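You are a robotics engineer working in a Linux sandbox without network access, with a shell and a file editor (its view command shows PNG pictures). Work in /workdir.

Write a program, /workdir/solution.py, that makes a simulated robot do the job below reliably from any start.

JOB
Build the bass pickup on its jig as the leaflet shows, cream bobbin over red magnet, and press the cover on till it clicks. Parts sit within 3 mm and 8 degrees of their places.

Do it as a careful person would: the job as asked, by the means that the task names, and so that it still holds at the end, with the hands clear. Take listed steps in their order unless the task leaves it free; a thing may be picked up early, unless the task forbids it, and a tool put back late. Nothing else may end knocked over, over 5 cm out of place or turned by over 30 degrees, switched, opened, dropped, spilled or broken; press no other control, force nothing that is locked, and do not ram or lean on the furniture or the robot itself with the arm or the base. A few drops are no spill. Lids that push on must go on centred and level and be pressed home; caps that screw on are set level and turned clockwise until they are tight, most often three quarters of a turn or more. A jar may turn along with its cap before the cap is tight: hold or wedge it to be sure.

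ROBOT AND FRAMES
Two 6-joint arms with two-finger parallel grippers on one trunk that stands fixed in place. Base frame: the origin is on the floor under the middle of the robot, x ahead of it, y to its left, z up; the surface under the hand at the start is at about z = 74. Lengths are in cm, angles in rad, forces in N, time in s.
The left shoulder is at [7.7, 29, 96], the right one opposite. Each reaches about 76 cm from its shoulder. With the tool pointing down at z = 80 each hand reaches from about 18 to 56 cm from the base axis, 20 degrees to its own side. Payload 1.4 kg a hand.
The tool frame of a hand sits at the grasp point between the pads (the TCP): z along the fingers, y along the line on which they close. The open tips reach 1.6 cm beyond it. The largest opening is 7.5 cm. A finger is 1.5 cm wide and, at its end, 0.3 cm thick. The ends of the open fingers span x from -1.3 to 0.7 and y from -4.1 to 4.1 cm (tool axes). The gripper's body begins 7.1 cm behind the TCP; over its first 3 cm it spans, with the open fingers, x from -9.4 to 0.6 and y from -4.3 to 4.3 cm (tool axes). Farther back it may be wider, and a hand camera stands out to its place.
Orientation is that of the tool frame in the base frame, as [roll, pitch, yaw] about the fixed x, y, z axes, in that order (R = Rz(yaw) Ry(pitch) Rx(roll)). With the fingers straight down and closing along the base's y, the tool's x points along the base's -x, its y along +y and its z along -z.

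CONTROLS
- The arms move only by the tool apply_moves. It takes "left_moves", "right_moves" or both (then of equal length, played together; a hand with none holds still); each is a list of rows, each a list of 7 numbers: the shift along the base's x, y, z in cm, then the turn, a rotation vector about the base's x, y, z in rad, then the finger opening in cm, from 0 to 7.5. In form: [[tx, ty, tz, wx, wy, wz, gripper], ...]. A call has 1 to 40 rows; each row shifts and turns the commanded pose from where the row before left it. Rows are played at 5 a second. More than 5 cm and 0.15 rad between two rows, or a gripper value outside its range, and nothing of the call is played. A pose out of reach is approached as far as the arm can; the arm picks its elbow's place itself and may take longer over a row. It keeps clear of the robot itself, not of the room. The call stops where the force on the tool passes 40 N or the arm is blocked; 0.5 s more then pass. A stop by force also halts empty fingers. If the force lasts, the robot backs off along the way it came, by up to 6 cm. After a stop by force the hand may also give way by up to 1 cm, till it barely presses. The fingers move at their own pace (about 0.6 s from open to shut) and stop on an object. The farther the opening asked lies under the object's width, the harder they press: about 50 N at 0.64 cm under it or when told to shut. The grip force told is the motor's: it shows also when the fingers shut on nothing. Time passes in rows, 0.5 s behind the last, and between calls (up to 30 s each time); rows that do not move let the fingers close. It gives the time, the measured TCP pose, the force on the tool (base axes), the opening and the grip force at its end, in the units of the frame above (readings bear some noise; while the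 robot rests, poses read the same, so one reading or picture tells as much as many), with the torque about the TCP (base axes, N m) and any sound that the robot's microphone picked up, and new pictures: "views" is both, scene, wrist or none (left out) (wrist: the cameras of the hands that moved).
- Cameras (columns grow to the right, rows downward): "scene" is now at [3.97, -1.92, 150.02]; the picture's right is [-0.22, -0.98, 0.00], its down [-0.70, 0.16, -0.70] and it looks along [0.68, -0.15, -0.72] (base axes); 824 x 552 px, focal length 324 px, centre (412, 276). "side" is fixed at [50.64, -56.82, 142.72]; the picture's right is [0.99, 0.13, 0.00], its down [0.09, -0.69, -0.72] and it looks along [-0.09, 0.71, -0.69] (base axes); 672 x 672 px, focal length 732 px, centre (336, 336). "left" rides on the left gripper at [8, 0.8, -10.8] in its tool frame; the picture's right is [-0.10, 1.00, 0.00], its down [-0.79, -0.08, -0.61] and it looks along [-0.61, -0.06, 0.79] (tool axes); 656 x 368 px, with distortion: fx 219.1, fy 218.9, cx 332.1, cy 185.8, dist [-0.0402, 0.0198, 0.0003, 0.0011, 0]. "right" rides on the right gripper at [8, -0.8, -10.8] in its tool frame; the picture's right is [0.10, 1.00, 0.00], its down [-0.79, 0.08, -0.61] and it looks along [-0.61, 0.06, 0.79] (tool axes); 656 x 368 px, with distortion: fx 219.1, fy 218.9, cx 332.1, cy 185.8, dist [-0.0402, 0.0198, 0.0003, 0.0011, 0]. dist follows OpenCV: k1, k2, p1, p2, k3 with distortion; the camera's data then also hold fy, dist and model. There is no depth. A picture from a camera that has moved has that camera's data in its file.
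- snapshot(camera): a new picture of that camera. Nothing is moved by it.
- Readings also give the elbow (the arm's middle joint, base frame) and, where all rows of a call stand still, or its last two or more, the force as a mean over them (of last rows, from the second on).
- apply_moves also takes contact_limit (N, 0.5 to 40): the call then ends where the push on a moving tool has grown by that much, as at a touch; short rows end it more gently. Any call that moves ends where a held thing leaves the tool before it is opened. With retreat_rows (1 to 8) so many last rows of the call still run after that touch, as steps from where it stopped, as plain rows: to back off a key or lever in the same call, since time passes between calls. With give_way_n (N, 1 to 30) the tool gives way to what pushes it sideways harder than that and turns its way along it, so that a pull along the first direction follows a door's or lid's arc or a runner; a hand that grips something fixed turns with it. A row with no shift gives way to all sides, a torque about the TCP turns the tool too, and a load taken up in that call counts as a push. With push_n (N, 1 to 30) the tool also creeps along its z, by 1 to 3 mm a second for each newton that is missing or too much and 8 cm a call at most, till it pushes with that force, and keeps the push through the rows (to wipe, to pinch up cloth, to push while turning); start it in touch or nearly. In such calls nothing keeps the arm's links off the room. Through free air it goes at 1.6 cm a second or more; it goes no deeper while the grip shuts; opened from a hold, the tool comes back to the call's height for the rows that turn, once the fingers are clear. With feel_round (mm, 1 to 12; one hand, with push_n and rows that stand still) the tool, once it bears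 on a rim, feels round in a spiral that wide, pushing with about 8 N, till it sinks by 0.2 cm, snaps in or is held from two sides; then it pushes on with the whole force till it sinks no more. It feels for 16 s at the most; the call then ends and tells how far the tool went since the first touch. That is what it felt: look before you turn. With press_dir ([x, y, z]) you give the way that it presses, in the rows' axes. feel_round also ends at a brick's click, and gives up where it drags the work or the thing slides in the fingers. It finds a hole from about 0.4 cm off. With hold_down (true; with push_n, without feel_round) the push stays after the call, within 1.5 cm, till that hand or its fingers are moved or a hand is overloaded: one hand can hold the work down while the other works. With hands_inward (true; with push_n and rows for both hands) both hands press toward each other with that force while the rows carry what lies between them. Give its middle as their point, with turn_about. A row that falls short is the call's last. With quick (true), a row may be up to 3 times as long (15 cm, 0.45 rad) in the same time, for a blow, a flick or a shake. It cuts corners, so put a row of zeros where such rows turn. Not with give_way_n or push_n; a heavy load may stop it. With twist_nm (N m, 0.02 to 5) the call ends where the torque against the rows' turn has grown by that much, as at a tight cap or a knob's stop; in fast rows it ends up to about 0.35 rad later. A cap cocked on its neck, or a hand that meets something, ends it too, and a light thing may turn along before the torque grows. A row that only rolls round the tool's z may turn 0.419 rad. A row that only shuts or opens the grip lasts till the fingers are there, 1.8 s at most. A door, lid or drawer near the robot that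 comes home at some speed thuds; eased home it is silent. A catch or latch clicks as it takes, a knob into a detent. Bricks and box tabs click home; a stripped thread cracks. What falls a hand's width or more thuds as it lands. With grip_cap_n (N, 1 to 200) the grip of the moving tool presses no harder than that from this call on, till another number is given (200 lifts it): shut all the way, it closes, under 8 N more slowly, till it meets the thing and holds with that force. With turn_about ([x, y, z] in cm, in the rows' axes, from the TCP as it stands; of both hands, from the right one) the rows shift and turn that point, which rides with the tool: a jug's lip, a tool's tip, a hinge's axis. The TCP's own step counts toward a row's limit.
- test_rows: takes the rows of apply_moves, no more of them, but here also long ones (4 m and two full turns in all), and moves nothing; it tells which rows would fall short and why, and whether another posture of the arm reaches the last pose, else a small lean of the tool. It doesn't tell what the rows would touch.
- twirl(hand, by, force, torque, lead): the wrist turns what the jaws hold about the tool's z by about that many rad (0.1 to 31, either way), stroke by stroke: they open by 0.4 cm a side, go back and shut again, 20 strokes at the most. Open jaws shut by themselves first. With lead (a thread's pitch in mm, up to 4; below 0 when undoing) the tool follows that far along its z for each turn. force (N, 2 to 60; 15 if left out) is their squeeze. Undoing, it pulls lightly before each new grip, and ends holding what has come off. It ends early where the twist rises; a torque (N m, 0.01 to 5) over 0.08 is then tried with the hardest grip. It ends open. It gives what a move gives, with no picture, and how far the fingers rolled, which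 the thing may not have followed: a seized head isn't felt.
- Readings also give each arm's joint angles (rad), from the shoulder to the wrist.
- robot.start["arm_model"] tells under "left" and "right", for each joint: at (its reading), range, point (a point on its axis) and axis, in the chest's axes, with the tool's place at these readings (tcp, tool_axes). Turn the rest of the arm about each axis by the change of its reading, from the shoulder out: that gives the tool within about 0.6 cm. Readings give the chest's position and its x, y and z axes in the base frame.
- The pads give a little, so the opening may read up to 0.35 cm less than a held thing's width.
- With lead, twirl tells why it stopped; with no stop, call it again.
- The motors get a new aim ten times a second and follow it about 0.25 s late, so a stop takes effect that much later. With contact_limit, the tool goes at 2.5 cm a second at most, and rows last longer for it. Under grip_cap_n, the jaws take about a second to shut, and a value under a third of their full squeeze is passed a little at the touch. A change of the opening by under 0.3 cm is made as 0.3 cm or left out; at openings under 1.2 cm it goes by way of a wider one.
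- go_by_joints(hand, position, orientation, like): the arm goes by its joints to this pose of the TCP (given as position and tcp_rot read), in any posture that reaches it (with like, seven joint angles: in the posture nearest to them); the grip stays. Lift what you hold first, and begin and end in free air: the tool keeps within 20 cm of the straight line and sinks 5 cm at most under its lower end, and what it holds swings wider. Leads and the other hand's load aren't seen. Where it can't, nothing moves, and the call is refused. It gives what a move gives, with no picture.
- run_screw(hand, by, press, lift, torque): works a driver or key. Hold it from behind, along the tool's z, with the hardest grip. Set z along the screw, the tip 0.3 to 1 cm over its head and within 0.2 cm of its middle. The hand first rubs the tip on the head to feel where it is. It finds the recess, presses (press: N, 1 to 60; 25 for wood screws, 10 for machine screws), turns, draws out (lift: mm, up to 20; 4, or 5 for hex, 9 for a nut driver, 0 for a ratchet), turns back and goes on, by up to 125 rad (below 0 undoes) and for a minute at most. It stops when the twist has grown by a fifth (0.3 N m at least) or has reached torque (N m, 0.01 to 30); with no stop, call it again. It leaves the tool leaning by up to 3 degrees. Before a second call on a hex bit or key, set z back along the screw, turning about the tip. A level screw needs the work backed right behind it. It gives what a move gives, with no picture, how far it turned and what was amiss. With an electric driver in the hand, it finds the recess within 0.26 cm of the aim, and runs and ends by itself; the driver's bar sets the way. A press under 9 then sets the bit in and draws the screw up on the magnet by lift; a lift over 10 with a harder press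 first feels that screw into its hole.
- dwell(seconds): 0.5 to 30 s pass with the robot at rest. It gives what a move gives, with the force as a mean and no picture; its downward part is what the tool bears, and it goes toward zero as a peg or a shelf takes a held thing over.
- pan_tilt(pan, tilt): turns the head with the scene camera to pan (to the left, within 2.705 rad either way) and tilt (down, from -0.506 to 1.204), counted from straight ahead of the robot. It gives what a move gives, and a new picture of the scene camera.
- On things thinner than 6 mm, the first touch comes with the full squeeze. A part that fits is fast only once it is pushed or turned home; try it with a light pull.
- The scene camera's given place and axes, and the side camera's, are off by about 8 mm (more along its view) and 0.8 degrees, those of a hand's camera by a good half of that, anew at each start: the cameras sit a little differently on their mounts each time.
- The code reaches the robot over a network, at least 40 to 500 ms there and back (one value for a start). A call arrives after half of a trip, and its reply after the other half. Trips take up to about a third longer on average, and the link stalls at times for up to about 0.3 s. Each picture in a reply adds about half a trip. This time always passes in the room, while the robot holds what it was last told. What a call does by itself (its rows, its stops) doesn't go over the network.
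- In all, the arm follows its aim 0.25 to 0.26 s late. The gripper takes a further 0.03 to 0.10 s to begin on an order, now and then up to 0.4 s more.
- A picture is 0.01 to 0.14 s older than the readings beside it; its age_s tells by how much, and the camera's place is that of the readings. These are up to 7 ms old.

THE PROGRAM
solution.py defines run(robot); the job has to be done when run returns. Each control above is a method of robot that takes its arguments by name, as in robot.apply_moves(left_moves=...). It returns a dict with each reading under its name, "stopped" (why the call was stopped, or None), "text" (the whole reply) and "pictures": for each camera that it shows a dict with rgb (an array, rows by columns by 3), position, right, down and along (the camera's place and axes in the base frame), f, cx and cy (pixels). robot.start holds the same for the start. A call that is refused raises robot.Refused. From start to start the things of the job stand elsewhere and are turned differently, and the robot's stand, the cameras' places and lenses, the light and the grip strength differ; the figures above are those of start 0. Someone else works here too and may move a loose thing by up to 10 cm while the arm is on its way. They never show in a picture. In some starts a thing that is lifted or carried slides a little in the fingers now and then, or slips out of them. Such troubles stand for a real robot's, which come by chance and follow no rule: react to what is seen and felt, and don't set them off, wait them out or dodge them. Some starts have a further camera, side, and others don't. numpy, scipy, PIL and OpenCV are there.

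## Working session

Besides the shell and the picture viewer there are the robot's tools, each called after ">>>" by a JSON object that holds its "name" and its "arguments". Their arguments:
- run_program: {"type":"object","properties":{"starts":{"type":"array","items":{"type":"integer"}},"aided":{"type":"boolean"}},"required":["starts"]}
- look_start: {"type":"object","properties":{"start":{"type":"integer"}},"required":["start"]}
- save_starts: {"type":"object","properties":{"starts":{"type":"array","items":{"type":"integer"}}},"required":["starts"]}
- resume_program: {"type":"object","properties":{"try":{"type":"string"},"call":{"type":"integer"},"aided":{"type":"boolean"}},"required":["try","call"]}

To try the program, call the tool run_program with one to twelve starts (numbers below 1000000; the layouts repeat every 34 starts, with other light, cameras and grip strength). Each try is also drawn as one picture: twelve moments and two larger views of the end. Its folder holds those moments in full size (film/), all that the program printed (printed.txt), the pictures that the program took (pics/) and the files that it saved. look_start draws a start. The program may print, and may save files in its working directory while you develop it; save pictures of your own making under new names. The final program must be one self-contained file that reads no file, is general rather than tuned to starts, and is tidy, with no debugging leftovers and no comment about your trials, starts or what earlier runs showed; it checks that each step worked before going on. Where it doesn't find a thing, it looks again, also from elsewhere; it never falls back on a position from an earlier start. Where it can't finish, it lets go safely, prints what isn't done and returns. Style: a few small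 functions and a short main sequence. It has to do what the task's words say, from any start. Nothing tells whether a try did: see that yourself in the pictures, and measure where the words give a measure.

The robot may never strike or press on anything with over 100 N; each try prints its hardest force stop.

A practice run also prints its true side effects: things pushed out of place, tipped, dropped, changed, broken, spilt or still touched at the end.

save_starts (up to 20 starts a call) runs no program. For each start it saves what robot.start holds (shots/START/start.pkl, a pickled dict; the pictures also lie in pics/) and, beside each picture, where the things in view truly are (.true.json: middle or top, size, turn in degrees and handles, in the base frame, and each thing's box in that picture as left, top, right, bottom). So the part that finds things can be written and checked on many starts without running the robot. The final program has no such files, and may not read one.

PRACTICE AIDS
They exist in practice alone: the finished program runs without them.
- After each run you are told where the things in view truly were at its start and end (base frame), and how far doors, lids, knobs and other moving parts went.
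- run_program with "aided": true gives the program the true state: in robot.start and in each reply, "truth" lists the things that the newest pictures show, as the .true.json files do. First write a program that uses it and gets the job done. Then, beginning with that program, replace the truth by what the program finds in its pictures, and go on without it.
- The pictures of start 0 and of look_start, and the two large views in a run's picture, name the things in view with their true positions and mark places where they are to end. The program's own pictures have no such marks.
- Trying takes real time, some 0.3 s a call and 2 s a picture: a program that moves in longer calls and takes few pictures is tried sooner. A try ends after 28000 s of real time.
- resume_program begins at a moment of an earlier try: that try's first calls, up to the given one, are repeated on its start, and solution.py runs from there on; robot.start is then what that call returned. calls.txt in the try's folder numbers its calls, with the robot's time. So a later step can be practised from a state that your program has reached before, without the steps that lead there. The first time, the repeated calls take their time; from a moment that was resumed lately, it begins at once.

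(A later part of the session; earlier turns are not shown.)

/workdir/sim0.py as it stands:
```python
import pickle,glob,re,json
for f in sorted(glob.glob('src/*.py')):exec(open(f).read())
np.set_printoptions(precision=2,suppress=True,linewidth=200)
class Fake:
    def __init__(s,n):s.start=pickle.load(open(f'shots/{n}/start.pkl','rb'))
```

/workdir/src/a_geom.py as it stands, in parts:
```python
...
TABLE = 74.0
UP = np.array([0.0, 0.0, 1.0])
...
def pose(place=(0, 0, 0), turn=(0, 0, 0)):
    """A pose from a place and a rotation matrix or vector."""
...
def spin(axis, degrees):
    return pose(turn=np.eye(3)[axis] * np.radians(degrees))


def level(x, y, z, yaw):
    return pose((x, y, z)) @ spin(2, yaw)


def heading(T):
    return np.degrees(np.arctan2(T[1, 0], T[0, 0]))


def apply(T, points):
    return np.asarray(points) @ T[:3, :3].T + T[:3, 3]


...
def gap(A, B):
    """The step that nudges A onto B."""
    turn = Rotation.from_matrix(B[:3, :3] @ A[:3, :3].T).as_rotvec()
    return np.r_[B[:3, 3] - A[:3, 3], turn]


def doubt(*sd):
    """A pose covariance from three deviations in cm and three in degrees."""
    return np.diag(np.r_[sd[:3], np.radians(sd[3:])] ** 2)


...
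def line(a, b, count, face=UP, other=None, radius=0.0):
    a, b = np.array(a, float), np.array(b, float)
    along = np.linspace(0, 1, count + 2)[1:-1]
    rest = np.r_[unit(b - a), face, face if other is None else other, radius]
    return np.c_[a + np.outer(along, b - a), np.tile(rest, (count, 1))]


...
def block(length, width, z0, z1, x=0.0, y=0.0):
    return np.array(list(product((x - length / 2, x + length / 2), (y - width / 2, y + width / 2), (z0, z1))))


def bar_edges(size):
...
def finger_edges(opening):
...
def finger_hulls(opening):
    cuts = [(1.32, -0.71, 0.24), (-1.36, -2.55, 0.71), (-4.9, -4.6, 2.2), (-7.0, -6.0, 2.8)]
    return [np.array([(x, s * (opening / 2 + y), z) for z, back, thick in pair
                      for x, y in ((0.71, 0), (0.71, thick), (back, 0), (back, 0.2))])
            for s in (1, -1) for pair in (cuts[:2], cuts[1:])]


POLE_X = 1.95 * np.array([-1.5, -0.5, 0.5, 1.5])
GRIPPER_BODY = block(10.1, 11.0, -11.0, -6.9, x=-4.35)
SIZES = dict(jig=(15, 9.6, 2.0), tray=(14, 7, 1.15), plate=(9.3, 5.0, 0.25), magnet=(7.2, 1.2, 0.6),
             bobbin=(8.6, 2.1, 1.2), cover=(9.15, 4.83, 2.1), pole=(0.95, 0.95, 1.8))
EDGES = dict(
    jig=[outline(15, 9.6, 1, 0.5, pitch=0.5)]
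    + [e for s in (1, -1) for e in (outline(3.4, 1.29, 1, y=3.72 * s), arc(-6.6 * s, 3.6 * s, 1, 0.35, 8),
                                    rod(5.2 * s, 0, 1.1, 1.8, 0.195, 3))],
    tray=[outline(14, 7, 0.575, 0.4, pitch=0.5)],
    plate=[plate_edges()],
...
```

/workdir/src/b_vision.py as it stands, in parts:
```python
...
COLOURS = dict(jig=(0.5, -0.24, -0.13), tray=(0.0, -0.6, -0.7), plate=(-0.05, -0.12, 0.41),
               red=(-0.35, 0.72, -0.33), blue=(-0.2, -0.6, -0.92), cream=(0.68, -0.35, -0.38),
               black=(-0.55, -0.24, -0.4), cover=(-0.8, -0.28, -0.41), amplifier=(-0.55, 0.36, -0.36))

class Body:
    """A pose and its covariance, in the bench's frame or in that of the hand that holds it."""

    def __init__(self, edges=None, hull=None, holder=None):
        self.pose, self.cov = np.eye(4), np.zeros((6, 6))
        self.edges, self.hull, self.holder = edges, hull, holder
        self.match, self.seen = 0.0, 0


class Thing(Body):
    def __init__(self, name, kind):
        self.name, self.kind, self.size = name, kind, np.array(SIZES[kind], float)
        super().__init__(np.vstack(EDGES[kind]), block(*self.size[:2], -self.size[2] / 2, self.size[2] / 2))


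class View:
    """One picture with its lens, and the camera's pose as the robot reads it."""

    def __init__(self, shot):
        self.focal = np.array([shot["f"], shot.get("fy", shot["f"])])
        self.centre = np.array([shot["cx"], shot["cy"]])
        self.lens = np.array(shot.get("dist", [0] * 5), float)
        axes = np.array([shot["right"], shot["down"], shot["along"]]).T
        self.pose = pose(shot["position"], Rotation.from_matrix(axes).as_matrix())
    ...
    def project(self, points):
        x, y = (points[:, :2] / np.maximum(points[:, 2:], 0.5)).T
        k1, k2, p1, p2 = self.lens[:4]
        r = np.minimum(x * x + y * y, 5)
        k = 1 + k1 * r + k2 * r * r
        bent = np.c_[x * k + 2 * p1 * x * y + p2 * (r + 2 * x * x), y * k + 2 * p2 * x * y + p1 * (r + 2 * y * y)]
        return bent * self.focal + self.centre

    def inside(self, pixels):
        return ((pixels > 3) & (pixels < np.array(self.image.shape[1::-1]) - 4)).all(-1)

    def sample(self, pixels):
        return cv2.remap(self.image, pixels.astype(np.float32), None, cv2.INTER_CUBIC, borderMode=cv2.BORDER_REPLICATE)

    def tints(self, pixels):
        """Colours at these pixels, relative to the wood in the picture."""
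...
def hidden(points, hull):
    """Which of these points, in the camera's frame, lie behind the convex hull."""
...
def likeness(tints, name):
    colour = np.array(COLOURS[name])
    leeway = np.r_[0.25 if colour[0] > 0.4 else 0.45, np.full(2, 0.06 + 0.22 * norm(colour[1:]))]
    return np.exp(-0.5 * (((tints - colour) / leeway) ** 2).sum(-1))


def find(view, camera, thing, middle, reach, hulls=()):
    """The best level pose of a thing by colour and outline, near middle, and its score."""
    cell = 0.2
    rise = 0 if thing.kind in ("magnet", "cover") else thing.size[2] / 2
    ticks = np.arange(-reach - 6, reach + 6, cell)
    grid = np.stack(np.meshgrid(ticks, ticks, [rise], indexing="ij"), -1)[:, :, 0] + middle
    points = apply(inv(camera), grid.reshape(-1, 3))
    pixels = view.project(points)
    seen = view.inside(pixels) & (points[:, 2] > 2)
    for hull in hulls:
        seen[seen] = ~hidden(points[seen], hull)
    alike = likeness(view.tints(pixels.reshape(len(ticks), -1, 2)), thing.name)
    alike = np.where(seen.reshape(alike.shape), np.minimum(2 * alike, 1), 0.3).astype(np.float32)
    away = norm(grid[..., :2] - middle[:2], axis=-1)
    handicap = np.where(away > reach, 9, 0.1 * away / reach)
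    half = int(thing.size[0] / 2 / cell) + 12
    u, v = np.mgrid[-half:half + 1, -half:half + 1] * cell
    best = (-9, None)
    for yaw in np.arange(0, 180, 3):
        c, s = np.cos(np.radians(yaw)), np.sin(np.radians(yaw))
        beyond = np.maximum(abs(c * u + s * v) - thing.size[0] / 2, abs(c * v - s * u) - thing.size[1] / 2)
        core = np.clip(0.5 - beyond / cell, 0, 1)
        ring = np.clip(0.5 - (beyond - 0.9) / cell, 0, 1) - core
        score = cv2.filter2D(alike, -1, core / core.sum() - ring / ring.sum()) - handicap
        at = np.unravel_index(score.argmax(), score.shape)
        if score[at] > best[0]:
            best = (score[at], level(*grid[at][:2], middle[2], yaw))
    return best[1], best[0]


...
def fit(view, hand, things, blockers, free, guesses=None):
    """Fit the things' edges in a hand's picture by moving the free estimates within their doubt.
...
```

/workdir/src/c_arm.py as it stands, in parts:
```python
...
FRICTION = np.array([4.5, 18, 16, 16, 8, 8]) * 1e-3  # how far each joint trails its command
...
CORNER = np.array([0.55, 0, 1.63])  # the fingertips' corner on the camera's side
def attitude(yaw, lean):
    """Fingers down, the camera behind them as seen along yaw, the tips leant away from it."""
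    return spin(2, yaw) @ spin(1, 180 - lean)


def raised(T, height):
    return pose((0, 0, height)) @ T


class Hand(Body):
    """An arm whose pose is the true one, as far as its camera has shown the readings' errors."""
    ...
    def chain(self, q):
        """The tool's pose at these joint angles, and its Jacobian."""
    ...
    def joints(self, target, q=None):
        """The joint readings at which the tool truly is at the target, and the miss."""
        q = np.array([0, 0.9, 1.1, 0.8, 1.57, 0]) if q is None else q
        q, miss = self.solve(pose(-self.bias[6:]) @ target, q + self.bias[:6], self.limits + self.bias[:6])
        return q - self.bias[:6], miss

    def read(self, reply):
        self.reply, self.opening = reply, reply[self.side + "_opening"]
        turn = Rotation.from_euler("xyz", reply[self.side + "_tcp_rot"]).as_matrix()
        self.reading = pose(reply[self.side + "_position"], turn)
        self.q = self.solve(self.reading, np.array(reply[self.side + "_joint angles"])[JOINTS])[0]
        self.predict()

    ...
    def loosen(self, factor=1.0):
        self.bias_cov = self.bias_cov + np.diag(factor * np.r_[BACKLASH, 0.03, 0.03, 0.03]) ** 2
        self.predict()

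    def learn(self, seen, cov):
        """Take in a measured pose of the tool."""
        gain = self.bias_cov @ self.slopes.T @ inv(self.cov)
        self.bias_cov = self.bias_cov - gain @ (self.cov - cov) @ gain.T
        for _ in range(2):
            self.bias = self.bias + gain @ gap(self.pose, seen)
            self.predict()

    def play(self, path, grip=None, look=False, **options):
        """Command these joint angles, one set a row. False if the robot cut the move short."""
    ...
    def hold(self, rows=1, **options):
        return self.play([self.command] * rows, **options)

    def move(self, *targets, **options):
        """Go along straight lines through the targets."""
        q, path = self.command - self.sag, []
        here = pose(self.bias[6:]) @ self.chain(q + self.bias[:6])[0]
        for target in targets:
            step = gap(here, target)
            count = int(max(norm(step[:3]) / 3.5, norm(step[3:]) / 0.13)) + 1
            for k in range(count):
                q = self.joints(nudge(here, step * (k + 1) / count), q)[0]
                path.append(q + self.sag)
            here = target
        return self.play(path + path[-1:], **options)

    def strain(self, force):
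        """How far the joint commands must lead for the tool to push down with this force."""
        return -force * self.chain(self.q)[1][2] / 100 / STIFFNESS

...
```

View /workdir/m0.png

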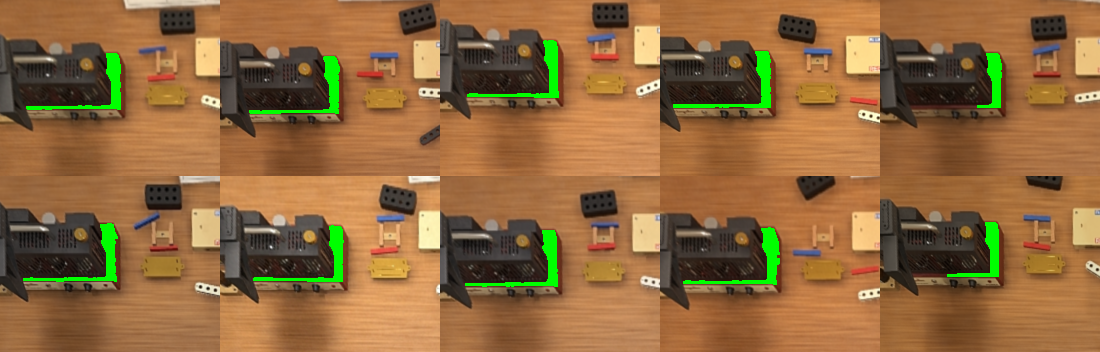

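```bash
cd /workdir; cp -r src /tmp/src_bak1
python3 - <<'E'
import re
p='src/a_geom.py';s=open(p).read()
s=s.replace('''GRIPPER_BODY = block(10.1, 11.0, -11.0, -6.9, x=-4.35)
''','''GRIPPER_BODY = block(10.1, 11.0, -11.0, -6.9, x=-4.35)
HAND_BULK = np.vstack([bar_edges(np.array(size))[::2, :3] + middle for size, middle in
                       (((10, 8.6, 3), (-4.4, 0, -8.6)), ((10, 11, 4), (-4.4, 0, -12.1)), ((8, 8, 13), (-4.4, 0, -20.6)))])
CAMERA_BULK = bar_edges(np.array([4.2, 4.2, 2.3]))[::2, :3] - (0, 0, 1.15)
''')
s=s.replace('''def doubt(*sd):''','''def tilt(T):
    return np.degrees(np.arccos(np.clip(T[2, 2], -1, 1)))


def raised(T, height):
    return pose((0, 0, height)) @ T


def doubt(*sd):''')
open(p,'w').write(s)
p='src/b_vision.py';s=open(p).read()
s=s.replace('''def find(view, camera, thing, middle, reach, hulls=()):
    """The best level pose of a thing by colour and outline, near middle, and its score."""
    cell = 0.2
    rise = 0 if thing.kind in ("magnet", "cover") else thing.size[2] / 2
    ticks = np.arange(-reach - 6, reach + 6, cell)
    grid = np.stack(np.meshgrid(ticks, ticks, [rise], indexing="ij"), -1)[:, :, 0] + middle
    points = apply(inv(camera), grid.reshape(-1, 3))
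    pixels = view.project(points)
    seen = view.inside(pixels) & (points[:, 2] > 2)
    for hull in hulls:
        seen[seen] = ~hidden(points[seen], hull)
    alike = likeness(view.tints(pixels.reshape(len(ticks), -1, 2)), thing.name)
    alike = np.where(seen.reshape(alike.shape), np.minimum(2 * alike, 1), 0.3).astype(np.float32)
    away''','''def colour_map(view, camera, name, middle, reach, hulls=()):
    """A level grid about middle, and how much each of its cells has the named colour."""
    ticks = np.arange(-reach, reach, CELL)
    grid = np.stack(np.meshgrid(ticks, ticks, [0], indexing="ij"), -1)[:, :, 0] + middle
    points = apply(inv(camera), grid.reshape(-1, 3))
    pixels = view.project(points)
    seen = view.inside(pixels) & (points[:, 2] > 2)
    for hull in hulls:
        seen[seen] = ~hidden(points[seen], hull)
    alike = likeness(view.tints(pixels.reshape(len(ticks), -1, 2)), name)
    return grid, np.where(seen.reshape(alike.shape), np.minimum(2 * alike, 1), 0.3).astype(np.float32)


def find(view, camera, thing, middle, reach, hulls=()):
    """The best level pose of a thing by colour and outline, near middle, and its score."""
    rise = 0 if thing.kind in ("magnet", "cover") else thing.size[2] / 2
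    grid, alike = colour_map(view, camera, thing.name, middle + rise * UP, reach + 6, hulls)
    away''')
s=s.replace('/ cell','/ CELL').replace('* cell','* CELL')
s=s.replace('''

class Body:''','''CELL = 0.2


class Body:''')
s=s.replace('''        super().__init__(np.vstack(EDGES[kind]), block(*self.size[:2], -self.size[2] / 2, self.size[2] / 2))
''','''        super().__init__(np.vstack(EDGES[kind]), block(*self.size[:2], -self.size[2] / 2, self.size[2] / 2))
        self.base, self.offset, self.seated = None, None, False

    def bulk(self):
        """The corners of a box round it, pins and all."""
        return block(*self.size[:2], -self.size[2] / 2, self.size[2] / 2 + 1.35 * (self.kind == "plate"))

    def seats(self):
        """Its place in the pickup, either way round."""
        return [self.base.pose @ pose(self.offset) @ spin(2, turn) for turn in (0, 180)]
''')
open(p,'w').write(s)
p='src/c_arm.py';s=open(p).read()
s=s.replace('''def raised(T, height):
    return pose((0, 0, height)) @ T


''','')
s=s.replace('''    def read(self, reply):''','''    def reaches(self, target):
        return all(self.joints(raised(target, height))[1] < 0.03 for height in (0, 3))

    def at(self, q):
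        return pose(self.bias[6:]) @ self.chain(q + self.bias[:6])[0]

    def bulk(self):
        return np.vstack([HAND_BULK, apply(self.eye.pose, CAMERA_BULK)])

    def read(self, reply):''')
a=s.index('    def move(self');b=s.index('    def strain')
s=s[:a]+'''    def route(self, corners):
        """Rows of joint angles through these ones."""
        path = []
        for q, goal in zip(corners, corners[1:]):
            step = gap(self.at(q), self.at(goal))
            count = int(max(norm(step[:3]) / 3, norm(step[3:]) / 0.13, abs(goal - q).max() / 0.15)) + 1
            path += list(np.linspace(q, goal, count + 1)[1:])
        return np.array(path)

    def rise(self, height, **options):
        """Straight up from where the tool is, all joints starting together."""
        back = self.joints(raised(self.pose, height), self.q)[0] - self.q
        start = self.q + self.sag + np.clip(back / abs(back).max() * 5, -1, 1) * FRICTION
        return self.play([start + back * k for k in (0, 0.08, 0.2, 0.4, 0.7, 1, 1)], **options)

'''+s[b:]
open(p,'w').write(s)
E
cat > src/d_job.py <<'E'


# ------------------------------------------------------------------- bench

def distance(points, T, corners):
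    """How far the nearest point stays outside the box with these corners at pose T."""
    local = apply(inv(T), points)
    return np.maximum(corners.min(0) - local, local - corners.max(0)).max(1).min()


class Bench:
    """What is known of the things on the bench."""

    def __init__(self, robot):
        self.robot = robot
        self.hands = self.left, self.right = Hand(robot, "left"), Hand(robot, "right")
        self.jig, self.tray = Thing("jig", "jig"), Thing("tray", "tray")
        self.parts, self.fixtures = [], []
        plate = self.add("plate", "plate", self.jig, (0, 0, 1.125))
        self.add("red", "magnet", plate, (0, 1.1, 0.425))
        self.add("blue", "magnet", plate, (0, -1.1, 0.425))
        bobbins = self.add("cream", "bobbin", plate, (0, 1.1, 1.325)), self.add("black", "bobbin", plate, (0, -1.1, 1.325))
        self.poles = [self.add("pole", "pole", bobbin, (x, 0, 0.3)) for bobbin in bobbins[::-1] for x in POLE_X[::-1]]
        self.add("cover", "cover", plate, (0, 0, 1.175))

    def add(self, name, kind, base, offset):
        part = Thing(name, kind)
        part.base, part.offset = base, offset
        self.parts.append(part)
        return part

    def landmarks(self):
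        return [self.jig] + [t for t in [self.tray] + self.parts if t.seated]

    def room(self, points, without=()):
        """How far these points stay from the table and all that stands on it."""
        boxes = [(t.pose, t.bulk()) for t in [self.jig, self.tray] + self.parts if not t.holder and t not in without]
        return min(points[:, 2].min() - TABLE, *(distance(points, *box) for box in boxes + self.fixtures))

    def travel(self, hand, target, **options):
        """Go to the target by the lowest way that is clear."""
        start, goal = hand.command - hand.sag, hand.joints(target)[0]
        points = np.vstack([hand.bulk(), *finger_hulls(hand.opening)])
        for load in (t for t in self.parts if t.holder is hand):
            points = np.vstack([points, apply(load.pose, bar_edges(load.size)[:, :3])])
        ways, low = [], min(hand.pose[2, 3], target[2, 3])
        for height in low + np.array([0, 2, 4, 7, 11, 16, 22]):
            tops = [hand.joints(raised(hand.at(q), max(height - hand.at(q)[2, 3], 0)), q)[0] for q in (start, goal)]
            clear = min(self.room(apply(hand.at(q), points)) for q in np.linspace(*tops, 30))
            ways.append((clear, hand.route([start, *tops, goal])))
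            if clear > min(1.2 + 0.06 * norm(gap(hand.pose, target)[:3]), 3):
                break
        return hand.play(max(ways, key=lambda way: way[0])[1] + hand.sag, **options)

    def park(self, hand):
        """Out of the head camera's way, and high over everything."""
        rest = pose((24, 34 * hand.sign, 102)) @ attitude(0, 0)
        if norm(hand.pose[:3, 3] - rest[:3, 3]) > 4:
            self.travel(hand, rest)

    def overview(self, pan=0.0, tilt=1.0):
        for hand in self.hands:
            self.park(hand)
        return View(self.robot.pan_tilt(pan=pan, tilt=tilt)["pictures"]["scene"])

    def find_fixtures(self, view):
        """The jig with its red side, the tray with its poles, and the amplifier."""
        for thing in self.jig, self.tray:
            thing.pose, thing.match = find(view, view.pose, thing, AHEAD + thing.size[2] / 2 * UP, 28)
        labels = apply(inv(view.pose) @ self.jig.pose, [(x, y, 1) for y in (3.7, -3.7) for x in np.linspace(-1.5, 1.5, 9)])
        redness = view.tints(view.project(labels).reshape(2, -1, 2))[..., 1].mean(1)
        self.jig.pose = self.jig.pose @ spin(2, 180 * (redness[1] > redness[0]))
        for pole, place in zip(self.poles, product((5.4, 1.8, -1.8, -5.4), (1.9, -1.9), [0.925])):
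            pole.pose = pose(apply(self.tray.pose, place))
        grid, alike = colour_map(view, view.pose, "amplifier", AHEAD + 4 * UP, 45)
        red = cv2.morphologyEx(np.uint8((alike > 0.6) & (grid[..., 0] < 66)), cv2.MORPH_OPEN, np.ones((4, 4)))
        _, blobs, stats, _ = cv2.connectedComponentsWithStats(red)
        if len(stats) > 1 and stats[1:, 4].max() * CELL ** 2 > 20:
            chassis = grid[blobs == 1 + stats[1:, 4].argmax()]
            end = chassis[abs(chassis[:, 1] - self.jig.pose[1, 3]).argmin(), 1]
            T = pose((chassis[:, 0].max(), end + np.copysign(16, end), TABLE))
            self.fixtures = [(T, block(15, 33, 0, 4.7, x=-7.5)), (T, block(14, 29, 0, 12, x=-7.5)), (T, block(8, 30, 0, 19, x=-11))]

    def find_parts(self, view):
        for part in self.parts:
            if not part.seated and part.kind != "pole":
                rise = dict(plate=1.2, magnet=0.3).get(part.kind, 0) + part.size[2] / 2
                part.pose, part.match = find(view, view.pose, part, AHEAD + rise * UP, 28)

    def blockers(self, hand):
        return [Body(hull=hull, holder=hand) for hull in finger_hulls(hand.opening) + [GRIPPER_BODY]]

    def look(self, hand, thing, cov, starts=(), guess=None):
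        """Measure the hand and the thing in the hand's newest picture, trying each of the starts."""
        if hand.view is None:
            hand.hold(look=True)
        hand.loosen()
        things = list(dict.fromkeys([*self.landmarks(), thing]))
        blockers = self.blockers(hand) + [t for t in [self.jig, self.tray] + self.parts if t.holder in (None, hand)]
        before, trials = thing.pose, []
        for start in starts or [before]:
            thing.pose, thing.cov = start, cov
            found = fit(hand.view, hand, things, blockers, [hand, thing], guess and {thing: guess[0]})
            overall = sum(t.match * t.seen for t in things) / max(sum(t.seen for t in things), 1)
            trials.append((thing.match, overall, found))
        thing.match, overall, found = max(trials, key=lambda trial: trial[0])
        if overall > FAINT:
            hand.learn(*found[hand])
        thing.pose = found[thing][0] if thing.match > FAINT else before
        return thing.match > FAINT

    def spot(self, hand, thing, reach=11):
        """Look for a thing that may have been moved, and may lie at any height or on its side."""
        if hand.view is None:
            hand.hold(look=True)
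        camera = hand.pose @ hand.eye.pose
        hulls = [apply(inv(hand.eye.pose), b.hull) for b in self.blockers(hand)]
        guess, score = find(hand.view, camera, thing, thing.pose[:3, 3], reach, hulls)
        if score < 0.25:
            return False
        guess = guess @ spin(2, 180 * (guess[:3, 0] @ thing.pose[:3, 0] < 0))
        if thing is self.jig:
            return self.look(hand, thing, np.zeros((6, 6)), guess=[guess])
        sight = guess[:3, 3] - camera[:3, 3]
        lies = LIES.get(thing.kind, [(guess[2, 3] - TABLE, 0)])
        starts = [pose(sight * (TABLE + z - guess[2, 3]) / sight[2]) @ guess @ spin(0, roll) for z, roll in lies]
        return self.look(hand, thing, doubt(0.4, 0.4, 0.3, *[8 if thing.kind == "magnet" else 1] * 2, 4), starts)

    def calibrate(self, hand):
        """Find how the camera sits on the hand from the fingers, and the hand's errors from the jig."""
        self.travel(hand, pose(self.jig.pose[:3, 3] + (-6, 6 * hand.sign, 13)) @ attitude(-10 * hand.sign, 15))
        hand.hold(look=True)
        fingers = Body(finger_edges(hand.opening), holder=hand)
        hand.eye.pose = fit(hand.view, hand, [fingers], [], [hand.eye])[hand.eye][0]
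        return self.spot(hand, self.jig, 8)


AHEAD = np.array([46, 3, TABLE])
FAINT = 0.33
LIES = dict(magnet=[(0.3, 0), (0.75, 0), (1.2, 0), (0.6, 90), (1.5, 90), (0.5, 26), (0.5, -26)])
E
cat > src/e_work.py <<'E'


# ---------------------------------------------------------------- handling

GRIP_DEPTH = dict(plate=0.55, magnet=0.42, bobbin=0.4, pole=0.55, cover=1.0)
ENTRY = dict(plate=0.95, magnet=0.4, bobbin=0.75, pole=1.2, cover=1.8)  # where a part that misses comes to rest


def upright(part):
    """The part's pose turned so that its z is the axis nearest to up, and its size in these axes."""
    roll = max((0, 90, 180, 270), key=lambda angle: (part.pose @ spin(0, angle))[2, 2])
    return spin(0, roll), abs(spin(0, roll)[:3, :3].T @ part.size)


def grasps(part):
    """Poses of the tool in the part's frame, the best first, each with its cost."""
    roll, size = upright(part)
    offsets = [0] if part.kind == "pole" else [0, 0.8, -0.8, 1.6, -1.6]
    skews = (0, 15, -15, 28, -28) if part.kind == "cover" else [0]
    found = [(abs(lean - 28) / 10 + abs(along) + abs(skew) / 3,
              roll @ spin(2, turn) @ pose((along, 0, size[2] / 2 - GRIP_DEPTH[part.kind])) @ attitude(skew, lean) @ pose(-CORNER))
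             for turn, lean, along, skew in product((0, 180), range(-10, 50, 5), offsets, skews)]
    return [grasp for _, grasp in sorted(found, key=lambda item: item[0])]


def usable(bench, hand, part, T, grasp):
    """Whether the hand can be at this grasp of the part at pose T, clear of all else."""
    tool = T @ grasp
    return bench.room(apply(tool, hand.bulk()), [part]) > 0.8 and hand.reaches(tool)


def spare_places(bench, part):
    """Free places on the table before the jig."""
    for x, y in product((22, 18, 14, 25), (-6, 0, 6, -12)):
        T = bench.jig.pose @ pose((y, x, part.size[2] / 2 - 1))
        if bench.room(apply(raised(T, 0.3), bar_edges(np.array([part.size[0] + 3, part.size[1] + 5, 0.1]))[:, :3]), [part]) > 0.25:
            yield from (T, T @ spin(2, 180))


def plan(bench, part, hands):
    """A hand and a grasp that bring the part to its seat or, failing that, to a spare place."""
    flat = tilt(part.pose) < 45
    for goals in [part.seats()] * flat + [list(spare_places(bench, part))[:6]]:
        for grasp, hand in product(grasps(part), hands):
            square = abs((part.pose @ grasp)[:3, 1] @ part.pose[:3, 0]) < 0.05
            if (square or goals is not part.seats) and usable(bench, hand, part, part.pose, grasp):
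                if any(usable(bench, hand, part, T, grasp) for T in goals):
                    return hand, grasp
    return None, None
E
cat > t10.py <<'E'
exec(open('sim0.py').read())
import time,sys
from PIL import Image
NM=dict(plate='brass base plate',red='red bar magnet',blue='blue bar magnet',cream='cream bobbin',black='black bobbin',cover='bass pickup cover')
def setup(n):
    b=Bench(Fake(n));tr=[]
    for cam in('scene','side','left','right'):tr+=json.load(open(f'shots/{n}/pics/000_{cam}.true.json'))['things']
    tr={t['name']:t for t in tr}
    b.jig.pose=level(53.5,-1,75,90);b.tray.pose=level(54,-16,74.575,0)
    T=pose((53,41,74));b.fixtures=[(T, block(15, 33, 0, 4.7, x=-7.5)), (T, block(14, 29, 0, 12, x=-7.5)), (T, block(8, 30, 0, 19, x=-11))]
    for pole, place in zip(b.poles, product((5.4, 1.8, -1.8, -5.4), (1.9, -1.9), [0.925])):pole.pose = pose(apply(b.tray.pose, place))
    for p in b.parts:
        if p.name in NM:
            t=tr[NM[p.name]];p.pose=level(*t['centre'],t['yaw']);p.tl=t['tilt']
            if p.kind=='plate':p.pose[2,3]=75.325
            if t['tilt']>60:p.pose=p.pose@spin(0,90)
    return b
def desc(part,H,g):
    if H is None:return 'NONE'
    T=part.pose@g;c=apply(g,CORNER)
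    return f"{H.side[0]}{180-tilt(T):.0f}/{c[0]:.1f}/{np.degrees(np.arctan2(-T[0,1],T[1,1])):.0f}"
if __name__=='__main__':
  for n in range(34):
    b=setup(n);s='';t0=time.time()
    for p in b.parts:
        if p.kind!='pole':
            H,g=plan(b,p,b.hands)
            direct=H is not None and tilt(p.pose)<45 and any(usable(b,H,p,T,g) for T in p.seats())
            s+=f" {p.name[:3]} {desc(p,H,g)}{'' if direct else '*'}"
        p.pose=p.seats()[0];p.seated=True
    print(n,s,round(time.time()-t0),flush=True)
E
time python3 t10.py
```

```text
Traceback (most recent call last):
  File "/workdir/t10.py", line 27, in <module>
    H,g=plan(b,p,b.hands)
        ~~~~^^^^^^^^^^^^^
  File "<string>", line 43, in plan
TypeError: can't multiply sequence by non-int of type 'numpy.bool'

real	0m0.367s
user	0m0.469s
sys	0m0.061s
```

```bash
cd /workdir; cat > src/e_work.py <<'E'


# ---------------------------------------------------------------- planning

GRIP_DEPTH = dict(plate=0.55, magnet=0.42, bobbin=0.4, pole=0.55, cover=1.0)
ENTRY = dict(plate=0.95, magnet=0.4, bobbin=0.75, pole=1.2, cover=1.8)  # where a part that misses comes to rest


def upright(part):
    """The roll that brings the part's z nearest to up, and its size in the rolled axes."""
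    roll = max((spin(0, angle) for angle in (0, 90, 180, 270)), key=lambda turn: (part.pose @ turn)[2, 2])
    return roll, abs(roll[:3, :3].T @ part.size)


def grasps(part, skews):
    """Poses of the tool in the part's frame, the best first."""
    roll, size = upright(part)
    offsets = [0] if part.kind == "pole" else [0, 0.8, -0.8, 1.6, -1.6]
    options = sorted(product((0, 180), range(-10, 50, 5), offsets, skews),
                     key=lambda o: abs(o[1] - 28) / 10 + abs(o[2]) + abs(o[3]) / 3)
    return [roll @ spin(2, turn) @ pose((along, 0, size[2] / 2 - GRIP_DEPTH[part.kind])) @ attitude(skew, lean) @ pose(-CORNER)
            for turn, lean, along, skew in options]


def usable(bench, hand, part, tool):
    """Whether the hand can be at this pose, clear of all but the part."""
    return bench.room(apply(tool, hand.bulk()), [part]) > 0.8 and hand.reaches(tool)


def spare_places(bench, part, on_edge):
    """Free places on the table before the jig; a part on its edge is set down aslant, to fall flat."""
    margin = bar_edges(np.array([part.size[0] + 3, part.size[1] + 5, 0.1]))[:, :3]
    spots = [bench.jig.pose @ pose((y, x, part.size[2] / 2 - 1)) for x, y in product((21, 17, 13, 25), (-4, 2, -10, 8))]
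    free = [T for T in spots if bench.room(apply(raised(T, 0.3), margin), [part]) > 0.25]
    lies = [pose((0, 0, 0.4)) @ spin(0, roll) for roll in (48, -48)] if on_edge else [np.eye(4)]
    return [T @ spin(2, turn) @ lie for T in free[:3] for turn in (0, 180) for lie in lies]


def plan(bench, part, hands):
    """A hand and a grasp that bring the part to its seat or, failing that, to a spare place."""
    on_edge = tilt(part.pose) > 45
    ways = [(part.seats() * (not on_edge), [0]),
            (spare_places(bench, part, on_edge), [0, 15, -15, 28, -28] if part.kind == "cover" else [0])]
    for goals, skews in ways:
        for grasp, hand in product(grasps(part, skews) if goals else [], hands):
            if usable(bench, hand, part, part.pose @ grasp) and any(usable(bench, hand, part, T @ grasp) for T in goals):
                return hand, grasp
    return None, None
E
sed -i 's/tilt(p.pose)<45 and any(usable(b,H,p,T,g)/tilt(p.pose)<45 and any(usable(b,H,p,T@g)/' t10.py; time timeout 560 python3 t10.py
```

```text
0  pla r30/0.0/90 red l10/1.6/-86 blu l30/-0.8/-84 cre l30/0.0/-107 bla r30/0.0/77 cov l40/0.0/-73 4
1  pla r30/0.0/90 red l10/1.6/-83 blu l35/0.0/-92 cre l30/0.0/-67 bla r30/0.0/86 cov l45/0.0/-88 1
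2  pla r30/0.0/90 red l30/0.0/85 blu l35/0.0/-92 cre l30/0.0/-112 bla r30/0.0/99 cov l35/0.0/-82 3
3  pla r30/0.0/90 red l10/1.6/-86 blu l30/0.0/-90* cre l30/0.0/-102 bla r30/0.0/-70 cov l45/0.0/-83 1
4  pla r30/0.0/90 red l10/1.6/-89 blu l35/0.0/-89 cre l30/0.0/-109 bla r30/0.0/-54 cov NONE* 8
5  pla r30/0.0/90 red l25/0.0/90 blu l30/-0.8/-88 cre l30/0.0/-99 bla r30/0.0/92 cov l40/0.0/-74 1
6  pla r30/0.0/90 red r35/0.8/94* blu l35/0.0/-92 cre l30/0.0/-78 bla r30/0.0/104 cov l35/0.0/-73 3
7  pla r30/0.0/90 red l20/0.0/93* blu l15/0.0/95* cre l30/0.0/-103 bla r30/0.0/102 cov l45/0.8/-82 6
8  pla r30/0.0/90 red l25/0.0/90 blu l35/0.0/-90 cre l30/0.0/-83 bla r30/0.0/84 cov l30/0.0/-69 0
9  pla r30/0.0/90 red l30/0.0/86 blu l35/0.0/-91 cre l30/0.0/-96 bla r30/0.0/90 cov l35/0.0/-70 3
10  pla r30/0.0/90 red l25/-0.8/92 blu l25/0.0/-99* cre l30/0.0/-104 bla r30/0.0/82 cov l40/0.0/-71 5
11  pla r30/0.0/90 red l30/0.0/84 blu l20/0.0/-81* cre l30/0.0/-89 bla r30/0.0/68 cov l40/0.0/-64 4
12  pla r30/0.0/90 red l15/0.0/94* blu l35/0.0/-93 cre l30/0.0/-69 bla r30/0.0/64 cov l30/0.0/-71 4
13  pla r30/0.0/90 red r30/1.6/88 blu l35/0.0/-83 cre l30/0.0/-91 bla r30/0.0/112 cov l45/0.0/-80 4
14  pla r30/0.0/90 red l25/-0.8/91 blu l35/0.0/-89 cre l30/0.0/-97 bla r30/0.0/-75 cov l45/0.0/-53 3
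15  pla r30/0.0/90 red l30/0.0/82 blu l35/0.0/-90 cre l30/0.0/-95 bla r30/0.0/-58 cov l45/0.0/-61 3
16  pla r30/0.0/90 red l25/0.0/90 blu NONE* cre l30/0.0/-68 bla r30/0.0/-69 cov l35/0.0/-74 4
17  pla r30/0.0/90 red l10/1.6/-85 blu l35/0.0/-94 cre l30/0.0/-109 bla r30/0.0/-71 cov l30/0.0/-70 4
18  pla r30/0.0/90 red l30/0.0/87 blu l35/0.0/-90 cre l30/0.0/-58 bla r30/0.0/91 cov l45/0.0/-76 1
19  pla r30/0.0/90 red l30/0.0/80 blu l35/0.0/-95 cre l30/0.0/-80 bla r30/0.0/83 cov l40/0.0/-66 6
20  pla r30/0.0/90 red l25/0.0/87* blu l15/0.0/-88* cre l30/0.0/-71 bla r30/0.0/-58 cov l45/0.0/-83 2
21  pla r30/0.0/90 red l25/-0.8/90 blu l35/0.0/-90 cre l30/0.0/-77 bla r30/0.0/73 cov l35/0.0/-76 3
22  pla r30/0.0/90 red l30/0.0/-97 blu l35/0.0/-92 cre l30/0.0/-104 bla r30/0.0/-84 cov l45/0.8/-86 4
23  pla r30/0.0/90 red l10/1.6/-90 blu l35/0.0/-88 cre l30/0.0/-89 bla r30/0.0/86 cov l40/0.0/-66 4
24  pla r30/0.0/90 red l10/1.6/-84 blu l35/0.0/-93 cre l30/0.0/-94 bla r30/0.0/88 cov l35/0.0/-73 3
25  pla r30/0.0/90 red l10/1.6/-88 blu l35/0.0/-90 cre l30/0.0/-96 bla r30/0.0/60 cov NONE* 8
26  pla r30/0.0/90 red l20/0.0/90* blu l0/0.0/102* cre l30/0.0/-82 bla r30/0.0/71 cov l30/0.0/-71 4
27  pla r30/0.0/90 red l30/0.0/89 blu l35/0.0/-90 cre l30/0.0/-107 bla r30/0.0/79 cov l40/0.0/-63 5
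28  pla r30/0.0/90 red l15/0.0/93* blu NONE* cre l30/0.0/-102 bla r30/0.0/84 cov l35/0.0/-75 3
29  pla r30/0.0/90 red l10/1.6/-84 blu l30/0.0/-88* cre l30/0.0/-100 bla r30/0.0/98 cov l35/0.0/-75 6
30  pla r30/0.0/90 red l30/0.0/-82 blu l30/0.8/89 cre l30/0.0/-81 bla r30/0.0/-53 cov l45/0.0/-59 1
31  pla r30/0.0/90 red l30/0.0/82 blu l35/0.0/-93 cre l30/0.0/-122 bla r30/0.0/85 cov NONE* 8
32  pla r30/0.0/90 red l30/0.0/77 blu l35/0.0/-90 cre l30/0.0/-74 bla r30/0.0/86 cov l35/0.0/-74 5
33  pla r30/0.0/90 red l25/0.0/89 blu l30/-0.8/-85 cre l30/0.0/-113 bla r30/0.0/-54 cov l40/0.0/-74 3
real	2m9.083s
user	2m8.863s
sys	0m0.186s
```

```bash
cd /workdir; cat > t11.py <<'E'
exec(open('t10.py').read().split("if __name__")[0])
for n,name in((16,'blue'),(28,'blue'),(7,'blue'),(4,'cover'),(25,'cover'),(31,'cover')):
    b=setup(n)
    for p in b.parts:
        if p.name==name:break
        p.pose=p.seats()[0];p.seated=True
    print(n,name,p.pose[:3,3],heading(p.pose),p.tl)
    for H in b.hands:
      for turn in(0,180):
        s=''
        for lean in range(-20,55,10):
            roll,size=upright(p)
            g=roll @ spin(2, turn) @ pose((0, 0, size[2] / 2 - .4)) @ attitude(0, lean) @ pose(-CORNER)
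            T=p.pose@g;s+=f' {lean}:{b.room(apply(T,H.bulk()),[p]):.1f}/{H.joints(T)[1]:.1f}/{H.joints(raised(T,3))[1]:.1f}'
        if H.side=='left' or name=='cover':print('  ',desc(p,H,g),s)
E
python3 t11.py
```

```text
16 blue [55.8 15.2 75.1] -74.0 12
   l50/0.0/-74  -20:2.2/10.2/9.5 -10:3.6/5.8/5.9 0:1.8/0.6/0.9 10:-0.3/0.0/0.0 20:-1.6/0.0/0.0 30:-2.0/0.0/0.0 40:-2.3/0.0/0.0 50:-2.5/0.0/0.0
   l50/0.0/106  -20:-1.3/0.0/0.0 -10:-0.0/0.0/0.0 0:1.6/0.5/0.5 10:2.9/1.2/1.2 20:4.4/2.6/3.8 30:2.6/3.0/3.2 40:0.7/4.2/4.4 50:-0.6/6.8/5.5
28 blue [56.1 18.3 74.6] -63.0 90
   l50/0.0/-63  -20:2.1/10.1/9.4 -10:1.6/6.6/2.2 0:0.0/0.6/0.9 10:-1.4/0.0/0.0 20:-3.2/0.0/0.0 30:-4.5/0.0/0.0 40:-4.8/0.0/0.0 50:-5.1/0.0/0.0
   l50/0.0/117  -20:-3.3/1.1/1.1 -10:-1.7/1.4/1.4 0:-0.6/2.0/2.0 10:0.6/2.6/2.6 20:2.0/3.5/4.3 30:3.4/6.0/4.4 40:1.8/6.7/5.6 50:0.9/7.6/6.7
7 blue [54.9 14.3 75.2] -85.0 0
   l50/0.0/-85  -20:2.3/5.9/4.0 -10:4.0/1.5/1.3 0:1.8/0.0/0.2 10:0.2/0.0/0.0 20:0.0/0.0/0.0 30:-0.2/0.0/0.0 40:-0.6/0.0/0.0 50:-0.8/0.0/0.0
   l50/0.0/95  -20:-1.2/0.0/0.0 -10:0.5/0.0/0.0 0:2.2/0.0/0.0 10:3.8/0.0/0.0 20:4.8/0.1/1.8 30:2.5/1.7/2.1 40:0.2/3.1/3.0 50:-0.8/5.1/4.0
4 cover [64.5 11.4 75. ] -104.0 0
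   l50/0.0/-104  -20:2.4/4.4/4.5 -10:3.9/4.1/4.2 0:5.7/3.8/3.9 10:6.6/4.0/3.7 20:7.4/3.4/4.0 30:6.7/3.4/3.5 40:4.3/3.4/3.6 50:1.8/3.5/3.6
   l50/0.0/76  -20:6.5/3.7/3.8 -10:7.8/3.5/3.7 0:7.9/3.5/3.6 10:6.4/3.5/3.7 20:4.4/3.7/3.8 30:3.0/3.9/4.0 40:1.6/4.2/4.3 50:0.1/4.8/4.8
   r50/0.0/-104  -20:2.4/13.8/13.8 -10:3.9/13.9/13.9 0:5.7/14.0/14.0 10:6.6/14.2/14.2 20:7.4/14.4/14.4 30:6.7/14.6/14.7 40:4.2/15.0/15.1 50:1.7/15.5/15.6
   r50/0.0/76  -20:6.5/13.3/13.3 -10:7.8/11.7/11.8 0:7.9/10.2/10.2 10:6.4/8.6/13.4 20:5.1/7.1/7.1 30:3.8/14.6/14.5 40:2.3/4.1/4.2 50:1.1/2.8/2.8
25 cover [64.9  8.9 75. ] -117.0 0
   l50/0.0/-117  -20:1.8/3.8/3.9 -10:3.9/3.8/3.9 0:5.7/3.9/4.0 10:6.3/4.1/4.2 20:7.0/4.3/4.5 30:6.7/4.6/4.8 40:4.3/5.0/5.1 50:1.7/5.4/5.5
   l50/0.0/63  -20:6.5/5.3/5.4 -10:7.6/4.8/5.0 0:6.8/4.4/4.6 10:6.2/4.1/4.3 20:4.4/3.8/13.4 30:2.2/3.7/3.8 40:0.2/3.6/3.7 50:-0.5/3.9/3.9
   r50/0.0/-117  -20:1.8/14.6/14.5 -10:3.9/14.6/14.6 0:5.7/14.7/14.6 10:6.3/14.8/14.8 20:7.0/15.0/15.1 30:6.7/15.4/15.4 40:4.2/15.9/15.9 50:1.7/16.5/16.5
   r50/0.0/63  -20:6.5/13.4/13.5 -10:7.6/11.6/11.7 0:6.8/9.9/9.9 10:6.2/13.2/13.2 20:4.3/13.8/13.8 30:2.3/14.9/14.7 40:0.9/2.9/3.0 50:-0.3/1.3/1.4
31 cover [67.5 14.1 75. ] -101.0 0
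   l50/0.0/-101  -20:4.5/5.3/5.4 -10:5.2/5.0/5.1 0:6.3/4.7/4.9 10:7.0/4.5/4.7 20:8.0/4.4/4.5 30:6.7/4.3/4.4 40:4.3/4.3/4.4 50:1.7/4.4/4.4
   l50/0.0/79  -20:6.5/4.6/4.7 -10:8.5/4.5/4.6 0:8.4/4.5/4.6 10:7.3/4.5/4.6 20:6.0/4.6/4.8 30:4.9/4.8/4.9 40:3.0/5.0/5.1 50:1.7/5.3/5.4
   r50/0.0/-101  -20:4.5/11.7/12.0 -10:5.2/12.1/12.3 0:6.3/12.5/12.7 10:7.0/12.9/13.1 20:8.0/13.4/13.6 30:6.7/13.6/13.6 40:4.3/14.8/14.9 50:1.8/15.7/15.7
   r50/0.0/79  -20:6.5/15.4/15.4 -10:8.5/13.9/13.9 0:8.4/12.4/12.4 10:8.2/10.9/10.9 20:7.0/9.4/9.4 30:5.4/8.0/8.0 40:4.3/6.6/6.6 50:1.8/5.4/5.3
```

```bash
cd /workdir; cat > t12.py <<'E'
exec(open('t10.py').read().split("if __name__")[0])
ims=[]
for n,cam in((3,'side'),(0,'side'),(3,'scene'),(5,'side'),(9,'side'),(12,'side')):
    b=setup(n);v=View(b.robot.start['pictures'][cam])
    # correct the camera by the jig's outline
    H=Body();H.eye=Body();H.pose=v.pose;H.cov=doubt(.8,.8,.8,.8,.8,.8);g,_=find(v,v.pose,b.jig,np.array([53,0,75.]),8);g=g if g[1,0]>0 else g@spin(2,180)
    b.jig.cov*=0;cp=fit(v,H,[b.jig,b.tray],[],[H],{b.jig:g})[H][0]
    z=3 if cam=='side' else 5
    im=cv2.resize(v.image.clip(0,255).astype(np.uint8)[...,::-1],None,fx=z,fy=z,interpolation=cv2.INTER_CUBIC)
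    for T,c in b.fixtures:
        uv=(v.project(apply(inv(cp)@T,c))+.5)*z
        for i in range(8):
            for k in(1,2,4):
                if i&k==0:cv2.line(im,tuple(uv[i].astype(int)),tuple(uv[i|k].astype(int)),(0,255,0),1)
    c=((v.project(apply(inv(cp),[[47,28,82]]))[0])*z).astype(int)
    im=cv2.copyMakeBorder(im,300,300,300,300,0);ims.append(im[max(c[1]+50,0):,max(c[0]+50,0):][:500,:500])
cv2.imwrite('m0.png',np.vstack([np.hstack(ims[i:i+3]) for i in(0,3)]))
E
python3 t12.py
```

```text
(no output)
```

View /workdir/m0.png

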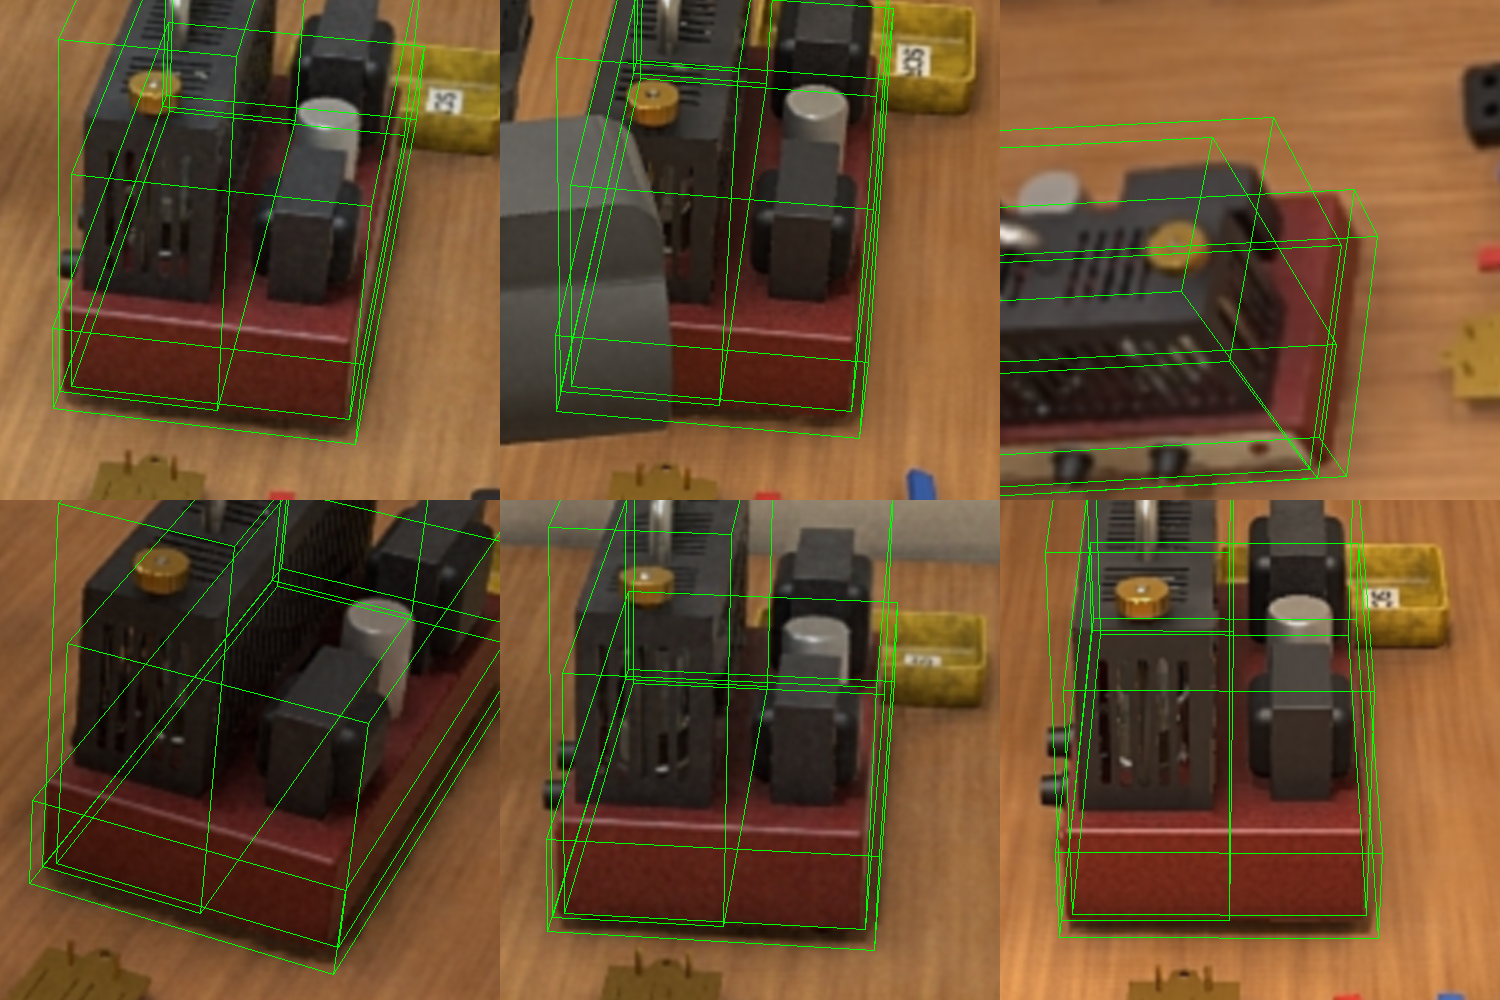

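```bash
cd /workdir; cat > t13.py <<'E'
exec(open('sim0.py').read())
from PIL import Image
ims=[];C=[]
SIZES['rest']=(3.5,2.0,.3);EDGES['rest']=EDGES['tray'];COLOURS['rest']=(0.05,-.17,.1)
for p in sorted(glob.glob('runs/008_start*/pics/*_scene.png')):
    if '/000_' in p:continue
    j=json.load(open(p[:-3]+'json'));j['rgb']=np.array(Image.open(p).convert('RGB'));v=View(j)
    J=find(v,v.pose,Thing('jig','jig'),np.array([46,3,75.]),28)[0][:3,3]-(53.5,-1,75)
    xs,ys=np.arange(48,58,1/28),np.arange(9,20,1/28)
    g=np.stack(np.meshgrid(xs,ys,[74.9],indexing='ij'),-1)[:,:,0]+J
    px=v.project(apply(inv(v.pose),g.reshape(-1,3))).reshape(len(xs),-1,2)
    ims.append(v.sample(px)[...,::-1].clip(0,255).astype(np.uint8)[::-1,::-1])
    P=np.array([(x,y,74.3) for x in(52.9,53.3) for y in(13.2,13.5,15,15.3)])+J
    T,sc=find(v,v.pose,Thing('rest','rest'),np.array([50,10,74.15]),15)
    print(p[5:16],np.median(v.tints(v.project(apply(inv(v.pose),P))[None])[0],0),T[:2,3]-J[:2],round(heading(T)),round(sc,2))
cv2.imwrite('m0.png',np.vstack([np.hstack(ims[i:i+4]) for i in(0,4,8)]))
E
python3 t13.py
```

```text
008_start0/ [ 0.25 -0.15 -0.07] [52.7 15.2] 177 0.18
008_start15 [ 0.16 -0.15 -0.06] [52.9 14.4] 87 0.27
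008_start16 [ 0.16 -0.1  -0.11] [53.9 14.4] 93 0.2
008_start22 [ 0.11 -0.16 -0.06] [52.9 14.4] 87 0.21
008_start26 [ 0.18 -0.15 -0.07] [52.5 14.2] 87 0.23
008_start28 [ 0.32 -0.15 -0.07] [48.9  4.8] 93 0.26
008_start29 [ 0.29 -0.15 -0.09] [47.5 13.6] 102 0.2
008_start3/ [ 0.2  -0.13 -0.07] [53.3 14.2] 96 0.23
008_start30 [ 0.27 -0.15 -0.07] [52.5 14.4] 87 0.18
008_start31 [ 0.2  -0.14 -0.07] [49.1  4.8] 87 0.22
008_start32 [ 0.11 -0.14 -0.08] [46.9 11.2] 87 0.27
008_start6/ [ 0.28 -0.16 -0.06] [52.7 14.2] 93 0.24
```

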